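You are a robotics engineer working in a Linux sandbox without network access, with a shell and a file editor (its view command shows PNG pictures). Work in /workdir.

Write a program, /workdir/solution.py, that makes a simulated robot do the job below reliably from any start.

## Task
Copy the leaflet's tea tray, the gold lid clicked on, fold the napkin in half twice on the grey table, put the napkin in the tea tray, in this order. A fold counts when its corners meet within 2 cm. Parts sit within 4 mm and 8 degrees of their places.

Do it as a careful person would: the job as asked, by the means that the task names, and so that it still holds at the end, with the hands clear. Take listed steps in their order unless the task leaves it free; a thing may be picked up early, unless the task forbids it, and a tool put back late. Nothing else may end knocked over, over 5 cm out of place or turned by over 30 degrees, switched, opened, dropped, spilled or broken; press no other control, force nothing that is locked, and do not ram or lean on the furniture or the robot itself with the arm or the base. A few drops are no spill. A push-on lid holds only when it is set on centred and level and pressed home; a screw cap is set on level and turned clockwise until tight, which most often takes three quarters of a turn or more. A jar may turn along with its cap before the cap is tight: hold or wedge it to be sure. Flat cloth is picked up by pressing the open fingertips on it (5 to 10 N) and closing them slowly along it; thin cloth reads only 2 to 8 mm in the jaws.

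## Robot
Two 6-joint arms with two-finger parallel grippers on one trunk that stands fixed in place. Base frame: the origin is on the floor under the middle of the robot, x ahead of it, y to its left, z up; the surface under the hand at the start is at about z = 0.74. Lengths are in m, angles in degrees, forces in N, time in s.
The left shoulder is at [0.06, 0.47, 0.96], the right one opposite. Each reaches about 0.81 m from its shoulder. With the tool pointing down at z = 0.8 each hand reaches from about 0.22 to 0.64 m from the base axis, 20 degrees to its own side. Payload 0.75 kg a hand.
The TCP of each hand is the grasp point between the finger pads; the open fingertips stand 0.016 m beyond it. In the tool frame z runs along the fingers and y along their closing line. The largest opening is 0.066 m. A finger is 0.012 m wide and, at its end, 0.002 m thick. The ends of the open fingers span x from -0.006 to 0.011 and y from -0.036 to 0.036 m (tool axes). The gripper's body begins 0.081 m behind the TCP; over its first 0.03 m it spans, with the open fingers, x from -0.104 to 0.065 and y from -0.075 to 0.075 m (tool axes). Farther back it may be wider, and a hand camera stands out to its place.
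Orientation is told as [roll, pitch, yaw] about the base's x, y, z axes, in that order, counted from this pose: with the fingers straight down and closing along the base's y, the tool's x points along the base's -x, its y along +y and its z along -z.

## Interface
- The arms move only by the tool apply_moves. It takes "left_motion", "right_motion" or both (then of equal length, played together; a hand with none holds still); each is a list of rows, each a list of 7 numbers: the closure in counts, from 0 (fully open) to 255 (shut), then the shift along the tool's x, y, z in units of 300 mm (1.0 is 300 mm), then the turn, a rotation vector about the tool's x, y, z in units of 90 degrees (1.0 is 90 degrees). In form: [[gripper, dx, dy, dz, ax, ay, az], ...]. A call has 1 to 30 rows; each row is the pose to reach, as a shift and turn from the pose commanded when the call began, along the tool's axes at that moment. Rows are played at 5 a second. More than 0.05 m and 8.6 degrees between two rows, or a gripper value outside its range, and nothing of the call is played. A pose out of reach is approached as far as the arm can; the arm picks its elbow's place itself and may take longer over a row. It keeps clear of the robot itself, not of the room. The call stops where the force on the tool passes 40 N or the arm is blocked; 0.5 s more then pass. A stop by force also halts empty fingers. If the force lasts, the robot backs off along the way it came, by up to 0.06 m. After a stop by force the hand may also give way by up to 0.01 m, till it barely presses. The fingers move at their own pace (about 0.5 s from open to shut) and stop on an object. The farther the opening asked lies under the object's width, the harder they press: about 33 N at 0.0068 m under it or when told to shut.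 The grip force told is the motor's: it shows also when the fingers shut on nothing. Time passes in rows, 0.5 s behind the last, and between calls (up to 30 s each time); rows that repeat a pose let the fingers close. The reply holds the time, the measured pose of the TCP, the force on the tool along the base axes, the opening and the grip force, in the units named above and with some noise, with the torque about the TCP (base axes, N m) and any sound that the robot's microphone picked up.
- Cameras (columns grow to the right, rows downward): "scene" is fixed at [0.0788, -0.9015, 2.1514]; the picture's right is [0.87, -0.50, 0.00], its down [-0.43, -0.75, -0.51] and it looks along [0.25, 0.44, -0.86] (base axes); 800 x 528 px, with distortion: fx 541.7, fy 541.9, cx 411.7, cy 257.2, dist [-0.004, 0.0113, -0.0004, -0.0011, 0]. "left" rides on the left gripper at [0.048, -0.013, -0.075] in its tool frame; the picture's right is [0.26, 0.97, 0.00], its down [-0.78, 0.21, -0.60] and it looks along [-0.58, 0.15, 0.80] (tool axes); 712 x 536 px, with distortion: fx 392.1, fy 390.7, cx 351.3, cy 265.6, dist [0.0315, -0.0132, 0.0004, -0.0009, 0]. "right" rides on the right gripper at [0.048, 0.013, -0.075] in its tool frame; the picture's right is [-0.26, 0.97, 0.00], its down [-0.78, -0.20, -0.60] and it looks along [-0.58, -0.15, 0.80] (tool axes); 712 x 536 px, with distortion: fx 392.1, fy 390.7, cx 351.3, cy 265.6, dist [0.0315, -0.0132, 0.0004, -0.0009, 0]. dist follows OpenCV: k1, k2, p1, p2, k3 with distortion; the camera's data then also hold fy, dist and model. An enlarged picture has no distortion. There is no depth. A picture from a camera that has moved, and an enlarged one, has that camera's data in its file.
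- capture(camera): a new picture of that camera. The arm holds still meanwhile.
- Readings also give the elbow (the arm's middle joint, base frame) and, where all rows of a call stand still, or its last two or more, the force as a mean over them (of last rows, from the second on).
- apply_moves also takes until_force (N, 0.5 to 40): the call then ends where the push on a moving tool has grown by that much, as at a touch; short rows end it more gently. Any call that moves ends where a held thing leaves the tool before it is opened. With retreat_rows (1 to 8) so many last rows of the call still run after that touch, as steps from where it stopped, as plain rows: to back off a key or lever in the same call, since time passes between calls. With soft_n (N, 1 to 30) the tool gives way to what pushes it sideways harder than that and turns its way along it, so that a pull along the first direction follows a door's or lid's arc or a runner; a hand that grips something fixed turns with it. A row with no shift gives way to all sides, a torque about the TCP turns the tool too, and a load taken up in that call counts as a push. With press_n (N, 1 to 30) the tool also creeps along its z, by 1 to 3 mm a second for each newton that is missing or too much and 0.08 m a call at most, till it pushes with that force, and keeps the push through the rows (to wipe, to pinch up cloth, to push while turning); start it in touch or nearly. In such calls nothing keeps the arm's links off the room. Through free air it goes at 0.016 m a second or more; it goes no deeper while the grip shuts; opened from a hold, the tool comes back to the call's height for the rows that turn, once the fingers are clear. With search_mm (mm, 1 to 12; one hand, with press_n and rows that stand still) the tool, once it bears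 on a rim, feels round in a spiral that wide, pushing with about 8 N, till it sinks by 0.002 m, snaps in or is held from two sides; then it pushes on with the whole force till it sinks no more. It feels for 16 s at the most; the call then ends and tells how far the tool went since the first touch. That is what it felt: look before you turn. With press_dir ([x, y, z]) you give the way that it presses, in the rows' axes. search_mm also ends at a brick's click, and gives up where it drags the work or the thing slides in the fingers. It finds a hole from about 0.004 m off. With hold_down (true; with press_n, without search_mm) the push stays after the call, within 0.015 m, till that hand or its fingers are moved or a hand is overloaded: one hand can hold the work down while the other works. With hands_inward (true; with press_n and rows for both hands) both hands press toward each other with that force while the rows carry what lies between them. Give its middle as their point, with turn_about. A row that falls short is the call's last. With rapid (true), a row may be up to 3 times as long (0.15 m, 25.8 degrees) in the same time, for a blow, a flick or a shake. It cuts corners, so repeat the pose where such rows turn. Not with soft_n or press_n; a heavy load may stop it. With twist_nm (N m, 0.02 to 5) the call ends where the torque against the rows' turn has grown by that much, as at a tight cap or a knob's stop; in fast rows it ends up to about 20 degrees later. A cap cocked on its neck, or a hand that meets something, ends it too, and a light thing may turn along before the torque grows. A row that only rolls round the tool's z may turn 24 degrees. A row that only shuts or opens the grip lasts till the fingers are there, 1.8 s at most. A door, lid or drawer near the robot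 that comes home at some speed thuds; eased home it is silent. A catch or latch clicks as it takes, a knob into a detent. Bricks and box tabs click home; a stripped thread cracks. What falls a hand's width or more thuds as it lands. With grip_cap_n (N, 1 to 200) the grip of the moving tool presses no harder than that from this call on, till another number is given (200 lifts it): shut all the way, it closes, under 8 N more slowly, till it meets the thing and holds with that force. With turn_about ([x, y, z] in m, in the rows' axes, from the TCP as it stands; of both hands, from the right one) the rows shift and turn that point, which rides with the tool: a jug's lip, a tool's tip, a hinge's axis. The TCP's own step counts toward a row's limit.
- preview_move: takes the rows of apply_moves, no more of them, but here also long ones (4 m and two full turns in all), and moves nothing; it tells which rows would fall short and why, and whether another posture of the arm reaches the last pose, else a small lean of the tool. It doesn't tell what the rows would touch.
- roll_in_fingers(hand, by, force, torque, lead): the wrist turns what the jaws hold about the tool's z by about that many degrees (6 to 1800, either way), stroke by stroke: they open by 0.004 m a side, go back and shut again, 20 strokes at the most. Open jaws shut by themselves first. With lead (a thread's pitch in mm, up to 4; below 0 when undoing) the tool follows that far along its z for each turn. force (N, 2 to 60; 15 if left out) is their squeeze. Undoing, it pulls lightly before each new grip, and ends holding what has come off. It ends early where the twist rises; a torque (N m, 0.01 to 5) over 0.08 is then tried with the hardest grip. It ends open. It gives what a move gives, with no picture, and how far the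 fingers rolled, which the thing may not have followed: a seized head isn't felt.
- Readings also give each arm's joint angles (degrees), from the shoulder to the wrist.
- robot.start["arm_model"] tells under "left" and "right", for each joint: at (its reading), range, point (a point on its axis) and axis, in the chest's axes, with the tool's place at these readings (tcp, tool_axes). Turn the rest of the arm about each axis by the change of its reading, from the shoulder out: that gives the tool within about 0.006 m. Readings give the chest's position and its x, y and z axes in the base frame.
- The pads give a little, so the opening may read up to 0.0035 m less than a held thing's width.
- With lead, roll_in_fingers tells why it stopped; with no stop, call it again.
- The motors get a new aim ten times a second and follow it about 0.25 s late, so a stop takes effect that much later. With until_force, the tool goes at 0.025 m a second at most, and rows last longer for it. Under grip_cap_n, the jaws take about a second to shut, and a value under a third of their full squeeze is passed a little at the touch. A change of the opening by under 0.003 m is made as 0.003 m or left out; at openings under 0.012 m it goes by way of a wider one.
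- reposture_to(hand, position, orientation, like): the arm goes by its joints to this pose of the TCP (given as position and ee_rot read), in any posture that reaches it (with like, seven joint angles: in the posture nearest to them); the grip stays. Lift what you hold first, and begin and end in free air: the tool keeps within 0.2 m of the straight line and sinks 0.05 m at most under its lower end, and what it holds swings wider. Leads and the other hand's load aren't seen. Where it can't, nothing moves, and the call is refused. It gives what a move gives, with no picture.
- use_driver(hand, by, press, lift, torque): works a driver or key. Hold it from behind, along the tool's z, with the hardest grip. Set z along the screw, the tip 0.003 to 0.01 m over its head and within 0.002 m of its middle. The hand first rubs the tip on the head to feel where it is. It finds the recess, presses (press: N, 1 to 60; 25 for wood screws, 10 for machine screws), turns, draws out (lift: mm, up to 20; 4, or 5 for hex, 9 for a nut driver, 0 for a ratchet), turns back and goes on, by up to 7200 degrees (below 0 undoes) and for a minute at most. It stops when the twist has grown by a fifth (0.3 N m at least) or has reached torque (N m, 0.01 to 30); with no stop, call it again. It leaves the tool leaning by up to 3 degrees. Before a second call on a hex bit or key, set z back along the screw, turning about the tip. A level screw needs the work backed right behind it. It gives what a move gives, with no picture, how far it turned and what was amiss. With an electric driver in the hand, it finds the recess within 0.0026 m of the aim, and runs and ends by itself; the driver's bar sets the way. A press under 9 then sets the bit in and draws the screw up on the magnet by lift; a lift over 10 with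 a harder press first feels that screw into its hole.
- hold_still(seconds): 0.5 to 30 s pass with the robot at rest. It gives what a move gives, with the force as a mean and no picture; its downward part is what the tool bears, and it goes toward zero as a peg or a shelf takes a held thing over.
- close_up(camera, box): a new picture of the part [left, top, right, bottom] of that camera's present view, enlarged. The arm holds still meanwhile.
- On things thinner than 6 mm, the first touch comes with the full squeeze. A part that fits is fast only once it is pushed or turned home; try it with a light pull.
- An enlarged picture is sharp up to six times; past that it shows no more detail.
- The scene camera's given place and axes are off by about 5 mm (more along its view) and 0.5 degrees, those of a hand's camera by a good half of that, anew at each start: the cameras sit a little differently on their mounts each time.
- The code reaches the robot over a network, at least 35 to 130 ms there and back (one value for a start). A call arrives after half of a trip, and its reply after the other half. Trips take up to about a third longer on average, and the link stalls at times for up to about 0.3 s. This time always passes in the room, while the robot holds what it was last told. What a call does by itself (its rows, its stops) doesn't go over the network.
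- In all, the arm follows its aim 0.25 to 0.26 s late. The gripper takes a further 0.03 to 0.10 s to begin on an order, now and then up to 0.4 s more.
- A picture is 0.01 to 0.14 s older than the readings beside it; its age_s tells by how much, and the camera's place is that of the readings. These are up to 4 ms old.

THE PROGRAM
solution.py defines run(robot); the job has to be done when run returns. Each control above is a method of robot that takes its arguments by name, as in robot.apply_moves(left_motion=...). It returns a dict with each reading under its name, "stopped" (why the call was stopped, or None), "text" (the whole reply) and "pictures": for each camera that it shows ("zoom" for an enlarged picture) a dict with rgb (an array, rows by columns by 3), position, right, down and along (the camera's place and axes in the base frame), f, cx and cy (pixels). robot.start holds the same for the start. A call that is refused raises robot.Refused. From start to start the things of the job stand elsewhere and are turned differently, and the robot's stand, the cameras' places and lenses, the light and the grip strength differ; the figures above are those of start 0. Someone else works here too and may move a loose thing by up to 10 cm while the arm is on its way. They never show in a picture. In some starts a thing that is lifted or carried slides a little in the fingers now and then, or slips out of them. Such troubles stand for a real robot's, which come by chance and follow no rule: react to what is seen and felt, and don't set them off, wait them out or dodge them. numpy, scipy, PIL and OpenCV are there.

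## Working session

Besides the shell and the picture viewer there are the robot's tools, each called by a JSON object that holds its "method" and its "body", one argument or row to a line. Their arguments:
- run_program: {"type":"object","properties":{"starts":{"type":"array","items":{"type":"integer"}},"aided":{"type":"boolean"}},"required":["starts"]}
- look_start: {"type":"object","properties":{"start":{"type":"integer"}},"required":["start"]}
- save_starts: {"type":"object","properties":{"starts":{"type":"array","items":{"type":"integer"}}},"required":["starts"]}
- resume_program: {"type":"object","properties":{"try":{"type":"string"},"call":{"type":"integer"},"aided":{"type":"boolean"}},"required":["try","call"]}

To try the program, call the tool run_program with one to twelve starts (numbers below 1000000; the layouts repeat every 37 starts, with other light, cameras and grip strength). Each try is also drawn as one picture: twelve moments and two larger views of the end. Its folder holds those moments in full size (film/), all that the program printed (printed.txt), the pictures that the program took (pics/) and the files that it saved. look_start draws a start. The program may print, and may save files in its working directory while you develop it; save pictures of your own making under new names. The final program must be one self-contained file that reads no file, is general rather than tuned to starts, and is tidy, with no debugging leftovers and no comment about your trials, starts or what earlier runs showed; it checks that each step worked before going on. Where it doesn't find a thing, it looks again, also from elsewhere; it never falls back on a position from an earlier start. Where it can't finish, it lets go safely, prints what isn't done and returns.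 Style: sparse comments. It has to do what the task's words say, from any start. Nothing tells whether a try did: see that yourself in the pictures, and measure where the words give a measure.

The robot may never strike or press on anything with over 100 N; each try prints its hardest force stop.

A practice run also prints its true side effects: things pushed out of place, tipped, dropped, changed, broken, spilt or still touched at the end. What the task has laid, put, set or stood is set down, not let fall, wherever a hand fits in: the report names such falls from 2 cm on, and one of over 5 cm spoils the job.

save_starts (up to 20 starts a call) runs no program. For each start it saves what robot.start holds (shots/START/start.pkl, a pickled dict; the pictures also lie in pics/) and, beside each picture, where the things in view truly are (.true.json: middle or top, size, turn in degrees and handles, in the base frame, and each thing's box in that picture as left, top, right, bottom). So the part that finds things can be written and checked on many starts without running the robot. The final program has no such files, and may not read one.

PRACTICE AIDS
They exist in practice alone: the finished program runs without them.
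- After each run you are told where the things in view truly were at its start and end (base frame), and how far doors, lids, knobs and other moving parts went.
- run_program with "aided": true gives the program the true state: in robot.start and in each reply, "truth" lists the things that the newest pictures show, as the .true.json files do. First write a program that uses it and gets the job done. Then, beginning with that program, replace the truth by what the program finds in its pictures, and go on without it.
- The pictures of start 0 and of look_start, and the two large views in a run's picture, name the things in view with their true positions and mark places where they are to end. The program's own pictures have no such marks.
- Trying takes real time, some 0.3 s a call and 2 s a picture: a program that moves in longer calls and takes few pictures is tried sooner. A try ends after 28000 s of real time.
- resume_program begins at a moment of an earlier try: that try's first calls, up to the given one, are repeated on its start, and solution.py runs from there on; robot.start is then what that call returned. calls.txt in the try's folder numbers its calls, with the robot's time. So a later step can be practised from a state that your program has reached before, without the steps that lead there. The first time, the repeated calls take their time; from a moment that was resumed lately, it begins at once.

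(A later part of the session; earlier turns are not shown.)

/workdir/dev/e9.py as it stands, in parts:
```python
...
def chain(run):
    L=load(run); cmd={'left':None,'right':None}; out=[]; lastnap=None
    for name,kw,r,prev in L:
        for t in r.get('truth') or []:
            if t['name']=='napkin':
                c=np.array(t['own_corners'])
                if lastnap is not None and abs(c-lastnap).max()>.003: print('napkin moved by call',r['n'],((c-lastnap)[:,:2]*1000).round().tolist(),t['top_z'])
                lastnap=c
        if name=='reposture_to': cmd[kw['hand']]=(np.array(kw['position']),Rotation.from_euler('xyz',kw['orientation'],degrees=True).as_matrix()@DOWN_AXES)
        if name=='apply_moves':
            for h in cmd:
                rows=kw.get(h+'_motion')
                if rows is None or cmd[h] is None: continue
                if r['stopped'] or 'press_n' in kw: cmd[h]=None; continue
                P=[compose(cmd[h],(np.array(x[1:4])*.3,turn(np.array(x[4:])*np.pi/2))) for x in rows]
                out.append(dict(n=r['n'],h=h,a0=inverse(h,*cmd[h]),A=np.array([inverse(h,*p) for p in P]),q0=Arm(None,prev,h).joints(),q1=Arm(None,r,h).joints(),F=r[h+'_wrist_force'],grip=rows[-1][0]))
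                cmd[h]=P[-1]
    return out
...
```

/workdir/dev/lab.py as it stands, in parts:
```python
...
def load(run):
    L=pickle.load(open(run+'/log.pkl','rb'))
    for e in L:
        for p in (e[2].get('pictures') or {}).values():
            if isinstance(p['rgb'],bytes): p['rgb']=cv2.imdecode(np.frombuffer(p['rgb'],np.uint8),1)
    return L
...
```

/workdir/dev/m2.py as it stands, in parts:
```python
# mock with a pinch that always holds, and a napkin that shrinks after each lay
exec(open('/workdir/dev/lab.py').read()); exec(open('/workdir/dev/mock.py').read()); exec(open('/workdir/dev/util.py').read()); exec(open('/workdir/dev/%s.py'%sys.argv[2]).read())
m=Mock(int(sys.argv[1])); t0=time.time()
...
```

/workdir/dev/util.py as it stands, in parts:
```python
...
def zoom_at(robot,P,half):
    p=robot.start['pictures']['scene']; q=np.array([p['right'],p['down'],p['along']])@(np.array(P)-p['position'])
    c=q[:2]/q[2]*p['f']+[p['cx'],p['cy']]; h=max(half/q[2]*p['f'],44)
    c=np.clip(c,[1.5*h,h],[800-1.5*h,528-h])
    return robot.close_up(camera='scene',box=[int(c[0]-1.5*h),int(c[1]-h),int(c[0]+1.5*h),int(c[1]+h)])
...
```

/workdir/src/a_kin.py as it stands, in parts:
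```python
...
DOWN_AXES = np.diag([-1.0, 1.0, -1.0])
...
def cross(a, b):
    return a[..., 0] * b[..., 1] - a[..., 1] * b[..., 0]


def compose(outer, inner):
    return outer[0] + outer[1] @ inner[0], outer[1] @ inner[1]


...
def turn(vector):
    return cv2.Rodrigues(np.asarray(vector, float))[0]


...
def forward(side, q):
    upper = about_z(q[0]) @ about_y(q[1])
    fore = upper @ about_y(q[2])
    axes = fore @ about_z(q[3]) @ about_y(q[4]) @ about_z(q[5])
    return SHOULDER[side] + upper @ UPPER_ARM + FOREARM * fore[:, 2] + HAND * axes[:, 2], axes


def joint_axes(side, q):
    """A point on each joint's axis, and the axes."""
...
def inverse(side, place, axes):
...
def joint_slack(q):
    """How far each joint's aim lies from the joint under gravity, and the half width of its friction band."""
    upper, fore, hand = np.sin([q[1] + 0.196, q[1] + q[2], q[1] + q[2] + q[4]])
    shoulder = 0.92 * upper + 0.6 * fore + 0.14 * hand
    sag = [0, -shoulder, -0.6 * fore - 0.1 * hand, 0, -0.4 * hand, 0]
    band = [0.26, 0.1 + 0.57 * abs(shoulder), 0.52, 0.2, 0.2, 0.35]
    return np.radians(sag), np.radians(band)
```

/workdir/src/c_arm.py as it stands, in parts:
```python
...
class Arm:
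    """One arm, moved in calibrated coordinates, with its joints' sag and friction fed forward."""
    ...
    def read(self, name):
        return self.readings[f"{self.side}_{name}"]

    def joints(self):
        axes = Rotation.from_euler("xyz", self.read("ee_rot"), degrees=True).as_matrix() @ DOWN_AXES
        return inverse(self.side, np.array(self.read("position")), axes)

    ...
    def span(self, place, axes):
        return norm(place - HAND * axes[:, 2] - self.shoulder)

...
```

{"method": "run_program", "body": {
  "starts": [49,86,123,160,197,234,271,12],
  "aided": true
}}

```text
start 49: the program ran to its end; ended at 224 s after 123 calls; force stops 0; side effects: none; picture: runs/019_start49/film.png
truly, at the start (base frame, m): small tea cup middle [0.302, 0.528, 0.767], turned -171.0 degrees; small tea cup middle [0.642, 0.343, 0.767], turned 64.0 degrees; honey pot middle [0.728, 0.306, 0.777], turned -121.0 degrees; honey pot lid middle [0.284, 0.393, 0.754], turned 155.0 degrees; tea caddy middle [0.428, 0.483, 0.773], turned 168.0 degrees; tea strainer middle [0.464, 0.576, 0.754], turned -94.0 degrees; caddy lid middle [0.5, 0.399, 0.748], turned -68.0 degrees; napkin middle [0.458, 0.088, 0.74], its own corners [[0.283, 0.267, 0.741], [0.283, -0.077, 0.741], [0.624, -0.084, 0.741], [0.625, 0.26, 0.741]], 100% lying open; grey table top [0.585, 0.06, 0.74], turned -90.0 degrees; tea tray top [0.396, -0.285, 0.746], turned -90.0 degrees; tea tray middle [0.44, -0.285, 0.749], turned -90.0 degrees
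truly, at the end (base frame, m): small tea cup middle [0.302, 0.528, 0.767], turned -171.0 degrees; small tea cup middle [0.642, 0.343, 0.767], turned 64.0 degrees; honey pot middle [0.728, 0.306, 0.777], turned -121.0 degrees; honey pot lid middle [0.284, 0.393, 0.754], turned 155.0 degrees; tea caddy middle [0.428, 0.483, 0.773], turned 168.0 degrees; tea strainer middle [0.464, 0.576, 0.754], turned -94.0 degrees; caddy lid middle [0.5, 0.399, 0.748], turned -68.0 degrees; napkin middle [0.395, -0.34, 0.764], its own corners [[0.353, -0.222, 0.747], [0.466, -0.273, 0.75], [0.5, -0.287, 0.747], [0.341, -0.271, 0.747]], 22% lying open; grey table top [0.585, 0.06, 0.74], turned -90.0 degrees; tea tray top [0.396, -0.285, 0.746], turned -90.0 degrees; tea tray middle [0.44, -0.285, 0.749], turned -90.0 degrees; tea tray leaflet middle [0.783, -0.22, 0.873], turned -79.0 degrees

start 86: the program ran to its end; ended at 179 s after 95 calls; force stops 0; side effects: tea napkin is still touched; picture: runs/019_start86/film.png
truly, at the start (base frame, m): small tea cup middle [0.302, 0.528, 0.767], turned -171.0 degrees; small tea cup middle [0.642, 0.343, 0.767], turned 64.0 degrees; honey pot middle [0.728, 0.306, 0.777], turned -121.0 degrees; honey pot lid middle [0.284, 0.393, 0.754], turned 155.0 degrees; tea caddy middle [0.428, 0.484, 0.773], turned 168.0 degrees; tea strainer middle [0.464, 0.576, 0.754], turned -94.0 degrees; caddy lid middle [0.5, 0.4, 0.748], turned -68.0 degrees; napkin middle [0.458, 0.088, 0.74], its own corners [[0.283, 0.267, 0.741], [0.283, -0.076, 0.741], [0.624, -0.083, 0.741], [0.624, 0.26, 0.741]], 100% lying open; grey table top [0.585, 0.06, 0.74], turned -90.0 degrees; tea tray top [0.397, -0.285, 0.746], turned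 -90.0 degrees; tea tray middle [0.44, -0.285, 0.749], turned -90.0 degrees
truly, at the end (base frame, m): small tea cup middle [0.302, 0.528, 0.767], turned -171.0 degrees; small tea cup middle [0.642, 0.343, 0.767], turned 64.0 degrees; honey pot middle [0.728, 0.306, 0.777], turned -121.0 degrees; honey pot lid middle [0.284, 0.393, 0.754], turned 155.0 degrees; tea caddy middle [0.428, 0.484, 0.773], turned 168.0 degrees; tea strainer middle [0.464, 0.576, 0.754], turned -94.0 degrees; caddy lid middle [0.5, 0.4, 0.748], turned -68.0 degrees; napkin middle [0.366, 0.017, 0.754], its own corners [[0.47, -0.028, 0.741], [0.397, -0.075, 0.755], [0.402, -0.128, 0.746], [0.417, 0.09, 0.741]], 23% lying open; grey table top [0.585, 0.06, 0.74], turned -90.0 degrees; tea tray top [0.397, -0.285, 0.746], turned -90.0 degrees; tea tray middle [0.44, -0.285, 0.749], turned -90.0 degrees
n move
    return play({self: self.aims_for(self.line(stops, step))}, **options)
  File "solution.py", line 654, in play
    reply = arms[0].note(arms[0].robot.apply_moves(**rows, **options))
                         ~~~~~~~~~~~~~~~~~~~~~~~~~^^^^^^^^^^^^^^^^^^^
  File "solution.py", line 1176, in f
    r=getattr(s.r,name)(**kw); s.add(name,kw,r)
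    return self._answer()
           ~~~~~~~~~~~~^^
Refused: row 1 steps farther than a row can; nothing moved

start 123: the program ran to its end; ended at 146 s after 80 calls; force stops 0; side effects: tea napkin is still touched; picture: runs/019_start123/film.png
truly, at the start (base frame, m): small tea cup middle [0.302, 0.528, 0.767], turned -171.0 degrees; small tea cup middle [0.642, 0.343, 0.767], turned 64.0 degrees; honey pot middle [0.728, 0.306, 0.777], turned -121.0 degrees; honey pot lid middle [0.284, 0.393, 0.754], turned 155.0 degrees; tea caddy middle [0.428, 0.483, 0.773], turned 168.0 degrees; tea strainer middle [0.464, 0.576, 0.754], turned -94.0 degrees; caddy lid middle [0.5, 0.399, 0.748], turned -68.0 degrees; napkin middle [0.458, 0.088, 0.74], its own corners [[0.283, 0.267, 0.741], [0.283, -0.077, 0.741], [0.624, -0.084, 0.741], [0.625, 0.26, 0.741]], 100% lying open; grey table top [0.585, 0.06, 0.74], turned -90.0 degrees; tea tray top [0.396, -0.285, 0.746], turned -90.0 degrees; tea tray middle [0.44, -0.285, 0.749], turned -90.0 degrees
truly, at the end (base frame, m): small tea cup middle [0.302, 0.528, 0.767], turned -171.0 degrees; small tea cup middle [0.642, 0.343, 0.767], turned 64.0 degrees; honey pot middle [0.728, 0.306, 0.777], turned -121.0 degrees; honey pot lid middle [0.284, 0.393, 0.754], turned 155.0 degrees; tea strainer middle [0.464, 0.576, 0.754], turned -94.0 degrees; napkin middle [0.39, 0.03, 0.85], its own corners [[0.348, 0.09, 0.741], [0.385, -0.015, 0.741], [0.347, -0.016, 0.745], [0.467, 0.082, 0.832]], 17% lying open; grey table top [0.585, 0.06, 0.74], turned -90.0 degrees; tea tray top [0.396, -0.285, 0.746], turned -90.0 degrees; tea tray middle [0.44, -0.285, 0.749], turned -90.0 degrees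; tea tray leaflet middle [0.783, -0.22, 0.873], turned -79.0 degrees
n.py", line 1228, in go
    return play({a:a.aims_for(poses[a]) for a in arms})
  File "solution.py", line 654, in play
    reply = arms[0].note(arms[0].robot.apply_moves(**rows, **options))
                         ~~~~~~~~~~~~~~~~~~~~~~~~~^^^^^^^^^^^^^^^^^^^
  File "solution.py", line 1176, in f
    r=getattr(s.r,name)(**kw); s.add(name,kw,r)
    return self._answer()
           ~~~~~~~~~~~~^^
Refused: row 11 steps farther than a row can; nothing moved

start 160: the program ran to its end; ended at 163 s after 87 calls; force stops 0; side effects: tea napkin is still touched; picture: runs/019_start160/film.png
truly, at the start (base frame, m): small tea cup middle [0.302, 0.528, 0.767], turned -171.0 degrees; small tea cup middle [0.642, 0.343, 0.767], turned 64.0 degrees; honey pot middle [0.728, 0.306, 0.777], turned -121.0 degrees; honey pot lid middle [0.284, 0.393, 0.754], turned 155.0 degrees; tea caddy middle [0.428, 0.484, 0.773], turned 168.0 degrees; tea strainer middle [0.464, 0.576, 0.754], turned -94.0 degrees; caddy lid middle [0.5, 0.4, 0.748], turned -68.0 degrees; napkin middle [0.458, 0.088, 0.74], its own corners [[0.283, 0.267, 0.741], [0.283, -0.076, 0.741], [0.624, -0.083, 0.741], [0.624, 0.26, 0.741]], 100% lying open; grey table top [0.585, 0.06, 0.74], turned -90.0 degrees; tea tray top [0.397, -0.285, 0.746], turned -90.0 degrees; tea tray middle [0.44, -0.285, 0.749], turned -90.0 degrees
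truly, at the end (base frame, m): small tea cup middle [0.302, 0.528, 0.767], turned -171.0 degrees; small tea cup middle [0.642, 0.343, 0.767], turned 64.0 degrees; honey pot middle [0.728, 0.306, 0.777], turned -121.0 degrees; honey pot lid middle [0.284, 0.393, 0.754], turned 155.0 degrees; tea caddy middle [0.428, 0.484, 0.773], turned 168.0 degrees; tea strainer middle [0.464, 0.576, 0.754], turned -94.0 degrees; caddy lid middle [0.5, 0.4, 0.748], turned -68.0 degrees; napkin middle [0.427, -0.019, 0.775], its own corners [[0.334, 0.023, 0.741], [0.441, -0.091, 0.743], [0.414, -0.127, 0.772], [0.517, -0.011, 0.75]], 30% lying open; grey table top [0.585, 0.06, 0.74], turned -90.0 degrees; tea tray top [0.397, -0.285, 0.746], turned -90.0 degrees; tea tray middle [0.44, -0.285, 0.749], turned -90.0 degrees; tea tray leaflet middle [0.783, -0.22, 0.873], turned -79.0 degrees
n.py", line 1228, in go
    return play({a:a.aims_for(poses[a]) for a in arms})
  File "solution.py", line 654, in play
    reply = arms[0].note(arms[0].robot.apply_moves(**rows, **options))
                         ~~~~~~~~~~~~~~~~~~~~~~~~~^^^^^^^^^^^^^^^^^^^
  File "solution.py", line 1176, in f
    r=getattr(s.r,name)(**kw); s.add(name,kw,r)
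    return self._answer()
           ~~~~~~~~~~~~^^
Refused: row 13 steps farther than a row can; nothing moved

start 197: the program ran to its end; ended at 221 s after 123 calls; force stops 0; side effects: none; picture: runs/019_start197/film.png
truly, at the start (base frame, m): small tea cup middle [0.302, 0.528, 0.767], turned -171.0 degrees; small tea cup middle [0.642, 0.343, 0.767], turned 64.0 degrees; honey pot middle [0.728, 0.306, 0.777], turned -121.0 degrees; honey pot lid middle [0.284, 0.393, 0.754], turned 155.0 degrees; tea caddy middle [0.428, 0.484, 0.773], turned 168.0 degrees; tea strainer middle [0.464, 0.576, 0.754], turned -94.0 degrees; caddy lid middle [0.5, 0.4, 0.748], turned -68.0 degrees; napkin middle [0.458, 0.088, 0.74], its own corners [[0.283, 0.267, 0.741], [0.283, -0.076, 0.741], [0.624, -0.083, 0.741], [0.624, 0.26, 0.741]], 100% lying open; grey table top [0.585, 0.06, 0.74], turned -90.0 degrees; tea tray top [0.397, -0.285, 0.746], turned -90.0 degrees; tea tray middle [0.44, -0.285, 0.749], turned -90.0 degrees
truly, at the end (base frame, m): small tea cup middle [0.302, 0.528, 0.767], turned -171.0 degrees; small tea cup middle [0.642, 0.343, 0.767], turned 64.0 degrees; honey pot middle [0.728, 0.306, 0.777], turned -121.0 degrees; honey pot lid middle [0.284, 0.393, 0.754], turned 155.0 degrees; tea caddy middle [0.428, 0.484, 0.773], turned 168.0 degrees; tea strainer middle [0.464, 0.576, 0.754], turned -94.0 degrees; caddy lid middle [0.5, 0.4, 0.748], turned -68.0 degrees; napkin middle [0.387, -0.255, 0.762], its own corners [[0.442, -0.314, 0.76], [0.276, -0.25, 0.766], [0.422, -0.327, 0.769], [0.417, -0.179, 0.762]], 25% lying open; grey table top [0.585, 0.06, 0.74], turned -90.0 degrees; tea tray top [0.396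, -0.285, 0.746], turned -90.0 degrees; tea tray middle [0.44, -0.285, 0.749], turned -90.0 degrees; tea tray leaflet middle [0.783, -0.22, 0.873], turned -79.0 degrees

start 234: the program ran to its end; ended at 133 s after 78 calls; force stops 0; side effects: tea napkin is still touched; picture: runs/019_start234/film.png
truly, at the start (base frame, m): small tea cup middle [0.302, 0.528, 0.767], turned -171.0 degrees; small tea cup middle [0.642, 0.343, 0.767], turned 64.0 degrees; honey pot middle [0.728, 0.306, 0.777], turned -121.0 degrees; honey pot lid middle [0.284, 0.393, 0.754], turned 155.0 degrees; tea caddy middle [0.428, 0.483, 0.773], turned 168.0 degrees; tea strainer middle [0.464, 0.576, 0.754], turned -94.0 degrees; caddy lid middle [0.5, 0.399, 0.748], turned -68.0 degrees; napkin middle [0.458, 0.088, 0.74], its own corners [[0.283, 0.267, 0.741], [0.283, -0.077, 0.741], [0.624, -0.084, 0.741], [0.625, 0.26, 0.741]], 100% lying open; grey table top [0.585, 0.06, 0.74], turned -90.0 degrees; tea tray top [0.396, -0.285, 0.746], turned -90.0 degrees; tea tray middle [0.44, -0.285, 0.749], turned -90.0 degrees
truly, at the end (base frame, m): small tea cup middle [0.302, 0.528, 0.767], turned -171.0 degrees; small tea cup middle [0.642, 0.343, 0.767], turned 64.0 degrees; honey pot middle [0.728, 0.306, 0.777], turned -121.0 degrees; honey pot lid middle [0.284, 0.393, 0.754], turned 155.0 degrees; tea caddy middle [0.428, 0.483, 0.773], turned 168.0 degrees; tea strainer middle [0.464, 0.576, 0.754], turned -94.0 degrees; caddy lid middle [0.5, 0.399, 0.748], turned -68.0 degrees; napkin middle [0.378, 0.03, 0.848], its own corners [[0.415, 0.065, 0.741], [0.407, 0.035, 0.741], [0.467, 0.033, 0.772], [0.477, 0.045, 0.792]], 10% lying open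; grey table top [0.585, 0.06, 0.74], turned -90.0 degrees; tea tray top [0.396, -0.285, 0.746], turned -90.0 degrees; tea tray middle [0.44, -0.285, 0.749], turned -90.0 degrees; tea tray leaflet middle [0.783, -0.22, 0.873], turned -79.0 degrees
n.py", line 1228, in go
    return play({a:a.aims_for(poses[a]) for a in arms})
  File "solution.py", line 654, in play
    reply = arms[0].note(arms[0].robot.apply_moves(**rows, **options))
                         ~~~~~~~~~~~~~~~~~~~~~~~~~^^^^^^^^^^^^^^^^^^^
  File "solution.py", line 1176, in f
    r=getattr(s.r,name)(**kw); s.add(name,kw,r)
    return self._answer()
           ~~~~~~~~~~~~^^
Refused: row 11 steps farther than a row can; nothing moved

start 271: the program ran to its end; ended at 146 s after 77 calls; force stops 0; side effects: tea napkin is still touched; picture: runs/019_start271/film.png
truly, at the start (base frame, m): small tea cup middle [0.302, 0.528, 0.767], turned -171.0 degrees; small tea cup middle [0.642, 0.343, 0.767], turned 64.0 degrees; honey pot middle [0.728, 0.306, 0.777], turned -121.0 degrees; honey pot lid middle [0.284, 0.393, 0.754], turned 155.0 degrees; tea caddy middle [0.428, 0.483, 0.773], turned 168.0 degrees; tea strainer middle [0.464, 0.576, 0.754], turned -94.0 degrees; caddy lid middle [0.5, 0.399, 0.748], turned -68.0 degrees; napkin middle [0.458, 0.088, 0.74], its own corners [[0.283, 0.267, 0.741], [0.283, -0.077, 0.741], [0.624, -0.084, 0.741], [0.625, 0.26, 0.741]], 100% lying open; grey table top [0.585, 0.06, 0.74], turned -90.0 degrees; tea tray top [0.396, -0.285, 0.746], turned -90.0 degrees; tea tray middle [0.44, -0.285, 0.749], turned -90.0 degrees
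truly, at the end (base frame, m): small tea cup middle [0.302, 0.528, 0.767], turned -171.0 degrees; small tea cup middle [0.642, 0.343, 0.767], turned 64.0 degrees; honey pot middle [0.728, 0.306, 0.777], turned -121.0 degrees; tea caddy middle [0.428, 0.483, 0.773], turned 168.0 degrees; tea strainer middle [0.464, 0.576, 0.754], turned -94.0 degrees; caddy lid middle [0.5, 0.399, 0.748], turned -68.0 degrees; napkin middle [0.378, 0.039, 0.847], its own corners [[0.435, 0.064, 0.741], [0.268, 0.053, 0.841], [0.492, 0.031, 0.816], [0.471, 0.039, 0.743]], 14% lying open; tea tray top [0.396, -0.285, 0.746], turned -90.0 degrees; tea tray middle [0.44, -0.285, 0.749], turned -90.0 degrees; tea tray leaflet middle [0.783, -0.22, 0.873], turned -79.0 degrees
n.py", line 1228, in go
    return play({a:a.aims_for(poses[a]) for a in arms})
  File "solution.py", line 654, in play
    reply = arms[0].note(arms[0].robot.apply_moves(**rows, **options))
                         ~~~~~~~~~~~~~~~~~~~~~~~~~^^^^^^^^^^^^^^^^^^^
  File "solution.py", line 1176, in f
    r=getattr(s.r,name)(**kw); s.add(name,kw,r)
    return self._answer()
           ~~~~~~~~~~~~^^
Refused: row 11 steps farther than a row can; nothing moved

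start 12: the program ran to its end; ended at 150 s after 83 calls; force stops 0; side effects: tea napkin is still touched; picture: runs/019_start12/film.png
truly, at the start (base frame, m): small tea cup middle [0.302, 0.528, 0.767], turned -171.0 degrees; small tea cup middle [0.642, 0.343, 0.767], turned 64.0 degrees; honey pot middle [0.728, 0.306, 0.777], turned -121.0 degrees; honey pot lid middle [0.284, 0.393, 0.754], turned 155.0 degrees; tea caddy middle [0.428, 0.483, 0.773], turned 168.0 degrees; tea strainer middle [0.464, 0.576, 0.754], turned -94.0 degrees; caddy lid middle [0.5, 0.399, 0.748], turned -68.0 degrees; napkin middle [0.458, 0.088, 0.74], its own corners [[0.283, 0.267, 0.741], [0.283, -0.077, 0.741], [0.624, -0.084, 0.741], [0.625, 0.26, 0.741]], 100% lying open; grey table top [0.585, 0.06, 0.74], turned -90.0 degrees; tea tray top [0.396, -0.285, 0.746], turned -90.0 degrees; tea tray middle [0.44, -0.285, 0.749], turned -90.0 degrees
truly, at the end (base frame, m): small tea cup middle [0.302, 0.528, 0.767], turned -171.0 degrees; small tea cup middle [0.642, 0.343, 0.767], turned 64.0 degrees; honey pot middle [0.728, 0.306, 0.777], turned -121.0 degrees; honey pot lid middle [0.284, 0.393, 0.754], turned 155.0 degrees; tea caddy middle [0.428, 0.483, 0.773], turned 168.0 degrees; tea strainer middle [0.464, 0.576, 0.754], turned -94.0 degrees; caddy lid middle [0.5, 0.399, 0.748], turned -68.0 degrees; napkin middle [0.426, -0.005, 0.762], its own corners [[0.504, 0.075, 0.741], [0.502, 0.069, 0.742], [0.517, 0.075, 0.741], [0.468, 0.054, 0.74]], 23% lying open; grey table top [0.585, 0.06, 0.74], turned -90.0 degrees; tea tray top [0.396, -0.285, 0.746], turned -90.0 degrees; tea tray middle [0.44, -0.285, 0.749], turned -90.0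 degrees; tea tray leaflet middle [0.783, -0.22, 0.873], turned -79.0 degrees
n.py", line 1228, in go
    return play({a:a.aims_for(poses[a]) for a in arms})
  File "solution.py", line 654, in play
    reply = arms[0].note(arms[0].robot.apply_moves(**rows, **options))
                         ~~~~~~~~~~~~~~~~~~~~~~~~~^^^^^^^^^^^^^^^^^^^
  File "solution.py", line 1176, in f
    r=getattr(s.r,name)(**kw); s.add(name,kw,r)
    return self._answer()
           ~~~~~~~~~~~~^^
Refused: row 23 steps farther than a row can; nothing moved
```

```bash
cd /workdir && for s in 49 86 123 160 197 234 271 12; do echo == $s; grep -E 'PINCH|pressed|GAPS|SHORT|STOP' runs/019_start$s/log.txt | grep -vE 'laying|laid' | sed -e 's/  */ /g' -e 's/GAPS //' -e 's/\.0\b//g' | cut -c1-125; done
```

```text
== 49
[33 59] pressed right off [1.1 0.8 6.9] roll -0.1 op 0.0543 [-3.4, -2.4, 9.8]
[33 59] pressed left off [ 4.2 -1.9 3.2] roll 0.6 op 0.0543 [-4, 2.2, 9.2]
[34 66] PINCH right off [2.8 3.1 6.9] open 0.002
[34 66] PINCH left off [ 6.3 -5.2 2.5] open 0
[40 71] 1 half [[336, -35, 0], [200, -24, 0], [45, -341, 0], [-91, -330, 0]] open 0.85 top 0.839
[44 78] 1 hang [[295, 57, 0], [-2, -29, 12], [181, -162, 7], [-116, -248, 19]] open 0.46 top 0.918
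[55 96] FOLD 1 [[296, -20, 0], [-3, -32, 10], [150, -160, 0], [-149, -172, 10]] open 0.5 top 0.781
[67 124] pressed right off [1.3 1.2 7. ] roll 0.5 op 0.0537 [-2.2, -0.7, 9.5]
[67 124] pressed left off [-43.5 44.7 -1.1] roll -0.3 op 0.0537 [2.6, -3.7, 8.8]
[68 130] call 68 STOPPED stopped in row 15 (left hand): the held thing left the tool; the commanded pose is now the measured 
[69 130] call 69 STOPPED stopped in row 2 (right hand): the held thing left the tool; the commanded pose is now the measured 
[70 133] PINCH right off [7.4 3.9 8. ] open 0.0026
[70 133] PINCH left off [-39.5 41.3 -0.9] open 0.0018
[77 139] 2 half [[226, -58, 0], [-12, -33, 7], [139, -152, 0], [-99, -127, 7]] open 0.31 top 0.847
[83 152] 2 hang [[48, 90, 58], [5, -51, -12], [98, -7, 12], [55, -148, -58]] open 0.17 top 0.929
[96 178] FOLD 2 [[-13, 106, 5], [29, -37, -1], [30, 3, 2], [72, -140, -4]] open 0.25 top 0.784
[102 191] pressed right off [ 2.6 4.6 -2.9] roll 0.6 op 0.0561 [-2.8, -4.8, 12.1]
[103 196] PINCH right off [ 6.7 8.1 -2.9] open 0.0033
[108 201] 3 half [[-21, 109, 3], [9, -41, -3], [12, -33, 3], [42, -183, -3]] open 0.16 top 0.857
[113 211] 3 hang [[-27, -56, 7], [27, -22, -12], [66, -31, 40], [120, 3, 21]] open 0.12 top 0.956
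[123 224] END [[-12, -49, 0], [34, -14, -3], [113, -51, 3], [159, -16, 0]] open 0.22 top 0.812
== 86
[34 58] pressed right off [1.2 0.8 0.4] roll -0.5 op 0.0541 [-5, -4.5, 11.6]
[34 58] pressed left off [ 2.9 -2.4 1.7] roll 1.2 op 0.0541 [-2.7, 1.9, 10.9]
[35 64] PINCH right off [3.7 2.6 0.7] open 0.0017
[35 64] PINCH left off [ 3. -5.4 1.5] open 0
[41 70] 1 half [[331, -29, 0], [185, -23, 0], [59, -338, 0], [-87, -332, 0]] open 0.83 top 0.845
[45 77] 1 hang [[293, 72, 0], [-20, -12, 7], [194, -161, 15], [-119, -245, 22]] open 0.47 top 0.925
[56 97] FOLD 1 [[298, -3, 0], [-3, -7, -7], [154, -157, 7], [-147, -161, 0]] open 0.52 top 0.784
[69 125] pressed right off [2.6 1. 0.6] roll 0.4 op 0.0541 [-2.9, -4.1, 7.2]
[69 125] pressed left off [-51.3 56.3 -2.5] roll -0.2 op 0.0541 [4.1, -4.2, 10.2]
[70 135] PINCH right off [8. 2.5 0.3] open 0
[70 135] PINCH left off [-50.8 55.6 -2.3] open 0.002
[77 141] 2 half [[208, -43, 3], [-7, -37, -4], [153, -141, 5], [-62, -135, -2]] open 0.37 top 0.845
[83 154] 2 hang [[102, 51, 75], [43, -32, 0], [97, -89, 0], [38, -172, -75]] open 0.22 top 0.93
== 123
[33 55] pressed right off [3.7 2.7 0.9] roll -0.6 op 0.0522 [-5.1, -4, 9.5]
[33 55] pressed left off [0.7 0.8 0.6] roll 0 op 0.0525 [-2.7, 1.1, 12.7]
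[34 64] PINCH right off [8. 6.4 1.1] open 0.0021
[34 64] PINCH left off [3.6 0.3 0.7] open 0
[40 70] 1 half [[336, -23, 0], [201, -16, -2], [54, -340, 2], [-81, -333, 0]] open 0.83 top 0.844
[44 76] 1 hang [[290, 53, 0], [19, -17, -4], [135, -189, 28], [-136, -259, 24]] open 0.46 top 0.923
[55 96] FOLD 1 [[293, -21, 0], [19, -8, 14], [122, -183, 0], [-152, -170, 14]] open 0.5 top 0.781
[67 123] pressed right off [ 2.1 -0.5 0.2] roll -0.1 op 0.0521 [-3.8, -5, 8.8]
[67 123] pressed left off [-59. 62.9 -3.5] roll 0.5 op 0.0514 [4.3, -2.4, 9.9]
[68 134] call 68 STOPPED stopped in row 15 (right hand): the held thing left the tool; the commanded pose is now the measured
[69 136] PINCH right off [7.4 4.7 0.3] open 0.0022
[69 136] PINCH left off [-60.9 55.9 -3.7] open 0.0018
[76 142] 2 half [[218, -61, 2], [2, -7, 15], [115, -199, 0], [-101, -145, 13]] open 0.33 top 0.849
== 160
[40 72] pressed right off [1.8 0.8 1. ] roll -0.4 op 0.0562 [-2.7, -3.6, 10]
[40 72] pressed left off [ 3.6 -2.7 1.3] roll 0.8 op 0.0562 [-3.3, 1.4, 12.4]
[41 80] PINCH right off [2.4 2.1 1.2] open 0.0054
[41 80] PINCH left off [ 7.5 -4.4 1.1] open 0
[47 86] 1 half [[336, -46, 0], [149, -38, 14], [82, -330, 0], [-105, -322, 14]] open 0.79 top 0.845
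[51 93] 1 hang [[283, 75, 0], [-44, -74, 35], [198, -123, 22], [-129, -272, 57]] open 0.42 top 0.925
[62 122] FOLD 1 [[277, -3, 0], [-44, -20, 21], [111, -124, 1], [-210, -141, 22]] open 0.46 top 0.787
[74 148] pressed right off [3.5 2.8 1.7] roll 1.5 op 0.0562 [-1.6, -1.8, 1.8]
[74 148] pressed left off [-41.6 46.7 -2.9] roll -0 op 0.0558 [-0.5, 0.2, 5.2]
[75 154] PINCH right off [11.1 2.5 0.9] open 0.0018
[75 154] PINCH left off [-40.3 44.8 -3.1] open 0.0018
[82 160] 2 half [[183, -28, 4], [-51, -22, 15], [110, -116, 4], [-124, -110, 15]] open 0.3 top 0.85
== 197
[34 57] pressed right off [5.4 6.7 0.8] roll -1.1 op 0.0542 [-3.5, -4.6, 9.1]
[34 57] pressed left off [0.7 0.1 0.5] roll 0.1 op 0.0542 [-4.2, 1.6, 12.3]
[35 63] call 35 STOPPED stopped in row 15 (left hand): the held thing left the tool; the commanded pose is now the measured o
[36 65] PINCH right off [10.6 17.8 0.6] open 0
[36 65] PINCH left off [ 6.7 -3.5 0.8] open 0.0019
[42 71] 1 half [[187, -10, -1], [336, 5, 0], [-51, -341, -1], [98, -326, 0]] open 0.83 top 0.843
[46 77] 1 hang [[-47, -31, -8], [302, -2, 0], [-241, -166, -28], [108, -137, -20]] open 0.42 top 0.923
[57 96] FOLD 1 [[17, -61, 3], [295, 26, 0], [-131, -201, 0], [147, -114, -3]] open 0.47 top 0.793
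[67 118] pressed right off [ 2.9 8.7 -0. ] roll 0.5 op 0.0539 [-3.2, -6.3, 10.1]
[67 118] pressed left off [-0.5 -2.3 -3.4] roll -0.3 op 0.0542 [-2.7, 3.7, 12.3]
[68 129] PINCH right off [ 3.8 17.4 -0.2] open 0.0028
[68 129] PINCH left off [ 0.8 -4.9 -3.2] open 0.0022
[75 134] 2 half [[39, -63, 0], [220, 82, -74], [-82, -176, 74], [99, -31, 0]] open 0.24 top 0.863
[76 138] call 76 STOPPED stopped in row 14 (left hand): the arm was blocked (arm near the other arm); the commanded pose is n
[81 147] 2 hang [[-13, 41, 0], [-21, 204, -100], [66, -63, 159], [58, 100, 59]] open 0.14 top 0.937
[96 172] FOLD 2 [[-47, 21, 0], [77, 230, -22], [-151, -93, 24], [-27, 116, 2]] open 0.3 top 0.795
[102 184] pressed right off [ 3.4 4.9 -7.4] roll -0.7 op 0.0564 [-3.6, -5.2, 12.2]
[103 193] PINCH right off [ 5.5 10.7 -7.7] open 0.0034
[108 198] 3 half [[-53, 18, 0], [61, 149, -19], [-103, -61, 19], [11, 70, 0]] open 0.24 top 0.865
[113 209] 3 hang [[0, 112, 15], [93, -4, -45], [-123, -56, 65], [-30, -172, 5]] open 0.22 top 0.941
[123 221] END [[-25, 135, 2], [146, -77, 3], [-166, 64, 6], [5, -148, 7]] open 0.25 top 0.797
== 234
[34 56] pressed right off [3.1 3.8 0.4] roll -0.4 op 0.054 [-5.4, -4.5, 8.3]
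[34 56] pressed left off [ 2.2 -1.2 1. ] roll 0 op 0.054 [-3.7, 1.8, 8.1]
[35 62] PINCH right off [5.1 7.3 0.5] open 0.0019
[35 62] PINCH left off [ 5.3 -2.5 1.2] open 0.0019
[41 68] 1 half [[203, -10, 0], [201, -10, 0], [-2, -344, 0], [-4, -344, 0]] open 0.62 top 0.844
[45 75] 1 hang [[14, -14, -1], [23, -17, 12], [-13, -340, 5], [-4, -343, 18]] open 0.11 top 0.924
[56 93] FOLD 1 [[6, -10, 1], [3, -1, 15], [-10, -344, 0], [-13, -335, 14]] open 0.52 top 0.769
[66 114] pressed right off [0.9 1. 0.1] roll 0 op 0.0538 [-1.1, -3.7, 8.3]
[66 114] pressed left off [-0.5 -0.3 -2.7] roll -0.4 op 0.0538 [0.2, 0.6, 8.6]
[67 123] PINCH right off [2.3 2.9 0.7] open 0.0029
[67 123] PINCH left off [-1.5 0.2 -2.5] open 0.0101
[74 129] 2 half [[15, -24, 0], [8, -2, 1], [-6, -216, 0], [-13, -194, 1]] open 0.34 top 0.849
== 271
[34 58] pressed right off [6.5 5.7 0.6] roll -1.3 op 0.054 [-3, -3.7, 4]
[34 58] pressed left off [1.2 0.1 0.2] roll 0.3 op 0.0543 [-3.2, 2.1, 13.4]
[35 66] PINCH right off [10.5 15. 0.2] open 0
[35 66] PINCH left off [ 4.4 -1.2 0.2] open 0.0014
[41 72] 1 half [[205, -9, -1], [336, 2, 0], [-44, -342, -1], [87, -331, 0]] open 0.84 top 0.846
[45 78] 1 hang [[-41, 11, -1], [309, 0, 0], [-238, -163, -24], [112, -174, -23]] open 0.47 top 0.925
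[56 98] FOLD 1 [[23, -34, 8], [305, 14, 0], [-128, -217, 0], [154, -169, -8]] open 0.5 top 0.807
[65 118] pressed right off [ 8. 10. -0.8] roll 0.2 op 0.054 [-3.2, -6.6, 8.3]
[65 118] pressed left off [-0.6 -3.1 -3.7] roll -0.5 op 0.0543 [-4.9, 4.5, 13.6]
[66 134] PINCH right off [19.3 15.1 -1.2] open 0.0017
[66 134] PINCH left off [ 1.8 -6.6 -3.3] open 0.002
[73 140] 2 half [[27, -35, 5], [218, 46, -15], [-80, -191, 15], [111, -110, -5]] open 0.31 top 0.847
== 12
[32 56] pressed right off [1.7 1.6 0.2] roll -0.3 op 0.0539 [-1.6, -0.9, 8.6]
[32 56] pressed left off [ 0.9 -0.2 0.8] roll 0.3 op 0.0542 [-2.9, 2.5, 11.8]
[33 64] PINCH right off [1.6 3.2 0.7] open 0.0043
[33 64] PINCH left off [ 1.4 -0.7 0.9] open 0.002
[39 69] 1 half [[201, -15, 0], [173, -14, 0], [7, -344, 0], [-21, -343, 0]] open 0.59 top 0.846
[43 76] 1 hang [[7, -15, -3], [15, -18, 14], [-14, -338, 14], [-6, -341, 31]] open 0.11 top 0.927
[54 97] FOLD 1 [[6, -16, 1], [-5, 0, 17], [-22, -342, 0], [-33, -326, 16]] open 0.51 top 0.765
[65 120] pressed right off [1.7 0.6 0.4] roll 0.2 op 0.0542 [-2.2, -5.6, 10.1]
[65 120] pressed left off [ 1.7 -4.2 -2.5] roll -0.9 op 0.0539 [-0.2, 1.1, 8.9]
[66 126] call 66 STOPPED stopped in row 15 (left hand): the held thing left the tool; the commanded pose is now the measured 
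[67 128] PINCH right off [8.9 5.3 0.4] open 0.0014
[67 128] PINCH left off [ 3.5 -10.2 -2.3] open 0.0026
[74 134] 2 half [[-1, -21, 0], [-2, -8, 0], [-33, -195, 0], [-34, -182, 0]] open 0.33 top 0.855
[80 146] 2 hang [[-17, -18, 15], [3, 3, -4], [1, -6, 5], [21, 15, -14]] open 0.09 top 0.912
```

```bash
cd /workdir && for s in 234 271 12; do echo == $s; tail -32 runs/019_start$s/log.txt | grep -vE '^\s+(~|\^|File|return|r=|raise)' | cut -c1-150 | tail -12; done; python dev/pk.py dev/n020.jpg 4 480 - 019_234:55-78:z 019_234:72-73 019_12:54-83:z 019_12:72-73 019_12:80
```

```text
== 234
[67 123] PINCH right off [2.3 2.9 0.7] open 0.0029
[67 123] PINCH left off [-1.5  0.2 -2.5] open 0.0101
[72 129]   half right tips [336.0, 43.0, 830.0] open 0.0026 F [0.4, 1.6, -2.3] roll 0.1
[73 129]   half left tips [439.0, 41.0, 831.0] open 0.0101 F [0.4, -0.6, -2.4] roll -0.2
[74 129] 2 half GAPS [[15, -24, 0], [8, -2, 1], [-6, -216, 0], [-13, -194, 1]] open 0.34 top 0.849
[78 133] Traceback (most recent call last):
    try: main(rec)
    lay(robot,arms,{a:np.array([xe,-S[a]*half]) for a in arms},{R:hand_axes(90,33),L:hand_axes(90,-16)},X,slack,tilt,'2')
    go(arms,[pose(0,H+.03)],.015); go(arms,[pose(0,H+.014)],.01); arms[0].look(); gaps(robot,tag+' hang'); nap(robot,'  ')
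    reply = arms[0].note(arms[0].robot.apply_moves(**rows, **options))
Refused: row 11 steps farther than a row can; nothing moved

== 271
[66 134] PINCH right off [19.3 15.1 -1.2] open 0.0017
[66 134] PINCH left off [ 1.8 -6.6 -3.3] open 0.002
[71 140]   half right tips [424.0, 120.0, 831.0] open 0.0017 F [1.8, 3.6, -2.2] roll 0.4
[72 140]   half left tips [519.0, 157.0, 830.0] open 0.002 F [0.4, -1.5, -3.3] roll 0.2
[73 140] 2 half GAPS [[27, -35, 5], [218, 46, -15], [-80, -191, 15], [111, -110, -5]] open 0.31 top 0.847
[77 145] Traceback (most recent call last):
    try: main(rec)
    lay(robot,arms,{a:np.array([xe,-S[a]*half]) for a in arms},{R:hand_axes(90,33),L:hand_axes(90,-16)},X,slack,tilt,'2')
    go(arms,[pose(0,H+.03)],.015); go(arms,[pose(0,H+.014)],.01); arms[0].look(); gaps(robot,tag+' hang'); nap(robot,'  ')
    reply = arms[0].note(arms[0].robot.apply_moves(**rows, **options))
Refused: row 11 steps farther than a row can; nothing moved

== 12
[82 150] 2 laying GAPS [[-36, -21, -1], [15, 6, -1], [-2, -6, 1], [49, 21, 1]] open 0.23 top 0.815
[82 150]    out of reach right [359. -55. 796.] 0.388 [  52.   30.  112.   95.    5. -138.]
[82 150]    out of reach right [349. -55. 790.] 0.378 [ 54.  31. 114. 156.   5. 162.]
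[82 150]    out of reach right [340. -55. 784.] 0.369 [  56.   31.  116. -175.    9.  132.]
[82 150]    out of reach left [348.  59. 790.] 0.414 [ -60.   32.  105.   35.   20. -176.]
[83 150] Traceback (most recent call last):
    try: main(rec)
    lay(robot,arms,{a:np.array([xe,-S[a]*half]) for a in arms},{R:hand_axes(90,33),L:hand_axes(90,-16)},X,slack,tilt,'2')
    go(arms,[pose(L,.014,tilt)],.012)
    reply = arms[0].note(arms[0].robot.apply_moves(**rows, **options))
Refused: row 23 steps farther than a row can; nothing moved

12
```

View /workdir/dev/n020.jpg

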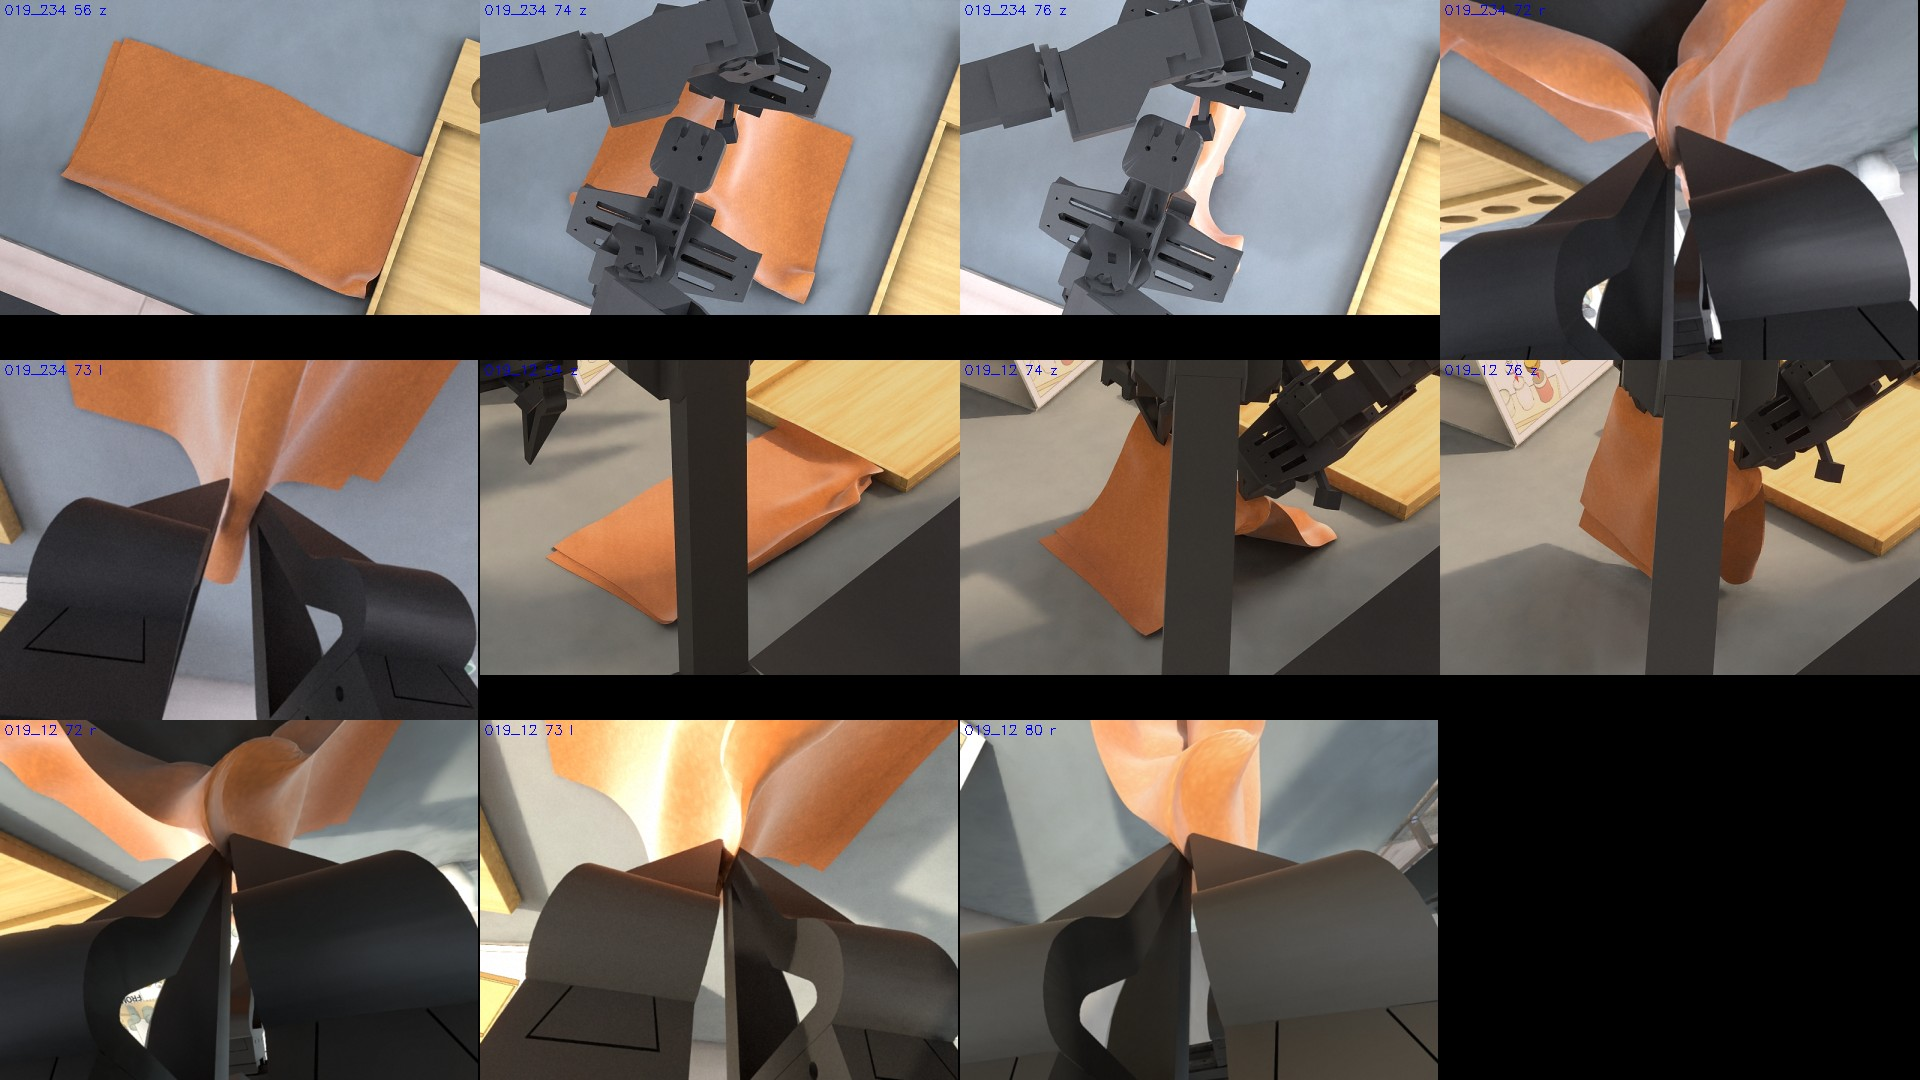

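```bash
cd /workdir && cat > dev/e11.py <<'E'
exec(open('/workdir/dev/lab.py').read())
D=[]
for run in sorted(glob.glob('/workdir/runs/01[1789]_*')):
    L=pickle.load(open(run+'/log.pkl','rb')); cmd={'left':None,'right':None}
    for name,kw,d,last in L:
        if name=='reposture_to': cmd[kw['hand']]=(np.array(kw['position']),Rotation.from_euler('xyz',kw['orientation'],degrees=True).as_matrix()@DOWN_AXES)
        elif name=='apply_moves':
            for h in cmd:
                r=kw.get(h+'_motion')
                if d['stopped'] or (r and ('press_n' in kw or 'out of reach' in d['text'])): cmd[h]=None
                if r and cmd[h]:
                    cmd[h]=compose(cmd[h],(np.array(r[-1][1:4])*.3,turn(np.array(r[-1][4:])*np.pi/2)))
                    a=Arm(None,d,h); q=a.joints(); aim=inverse(h,*cmd[h]); p=forward(h,q)[0]; P,Z=joint_axes(h,q)
                    tau=np.cross(Z,p-P)@d[h+'_wrist_force']+Z@d[h+'_ft_torque']
                    if .3<q[4] and a.span(*cmd[h])<.585: D.append((aim-q-joint_slack(q)[0],tau,q,p[2]))
e=np.array([x[0] for x in D]); t=np.array([x[1] for x in D]); print(len(e))
for i in range(6):
    ok=abs(e[:,i])<.05; k=np.polyfit(e[ok,i],t[ok,i],1); r=t[ok,i]-np.polyval(k,e[ok,i])
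    ok2=np.where(ok)[0][abs(r)<2.5*np.median(abs(r))*1.5]; k=np.polyfit(e[ok2,i],t[ok2,i],1); r=t[ok2,i]-np.polyval(k,e[ok2,i])
    print(i,'K',k.round(2),'res',r.std().round(3),'tau sd',t[ok2,i].std().round(3),'e pct',np.degrees(np.percentile(e[:,i],[2,25,50,75,98])))
E
python dev/e11.py
```

```text
2574
0 K [-25.73  -0.01] res 0.254 tau sd 0.284 e pct [-0.47 -0.27  0.    0.27  0.44]
1 K [-23.99   0.21] res 0.643 tau sd 0.71 e pct [-1.08 -0.66  0.46  0.73  1.15]
2 K [-110.74    0.11] res 0.592 tau sd 1.08 e pct [-0.92 -0.39  0.03  0.38  0.8 ]
3 K [-1.5  0. ] res 0.097 tau sd 0.097 e pct [-0.57 -0.15 -0.    0.15  0.51]
4 K [25.23  0.1 ] res 0.711 tau sd 0.72 e pct [-0.54 -0.19 -0.02  0.15  0.51]
5 K [-2.93  0.  ] res 0.033 tau sd 0.037 e pct [-0.71 -0.23 -0.    0.21  0.68]
```

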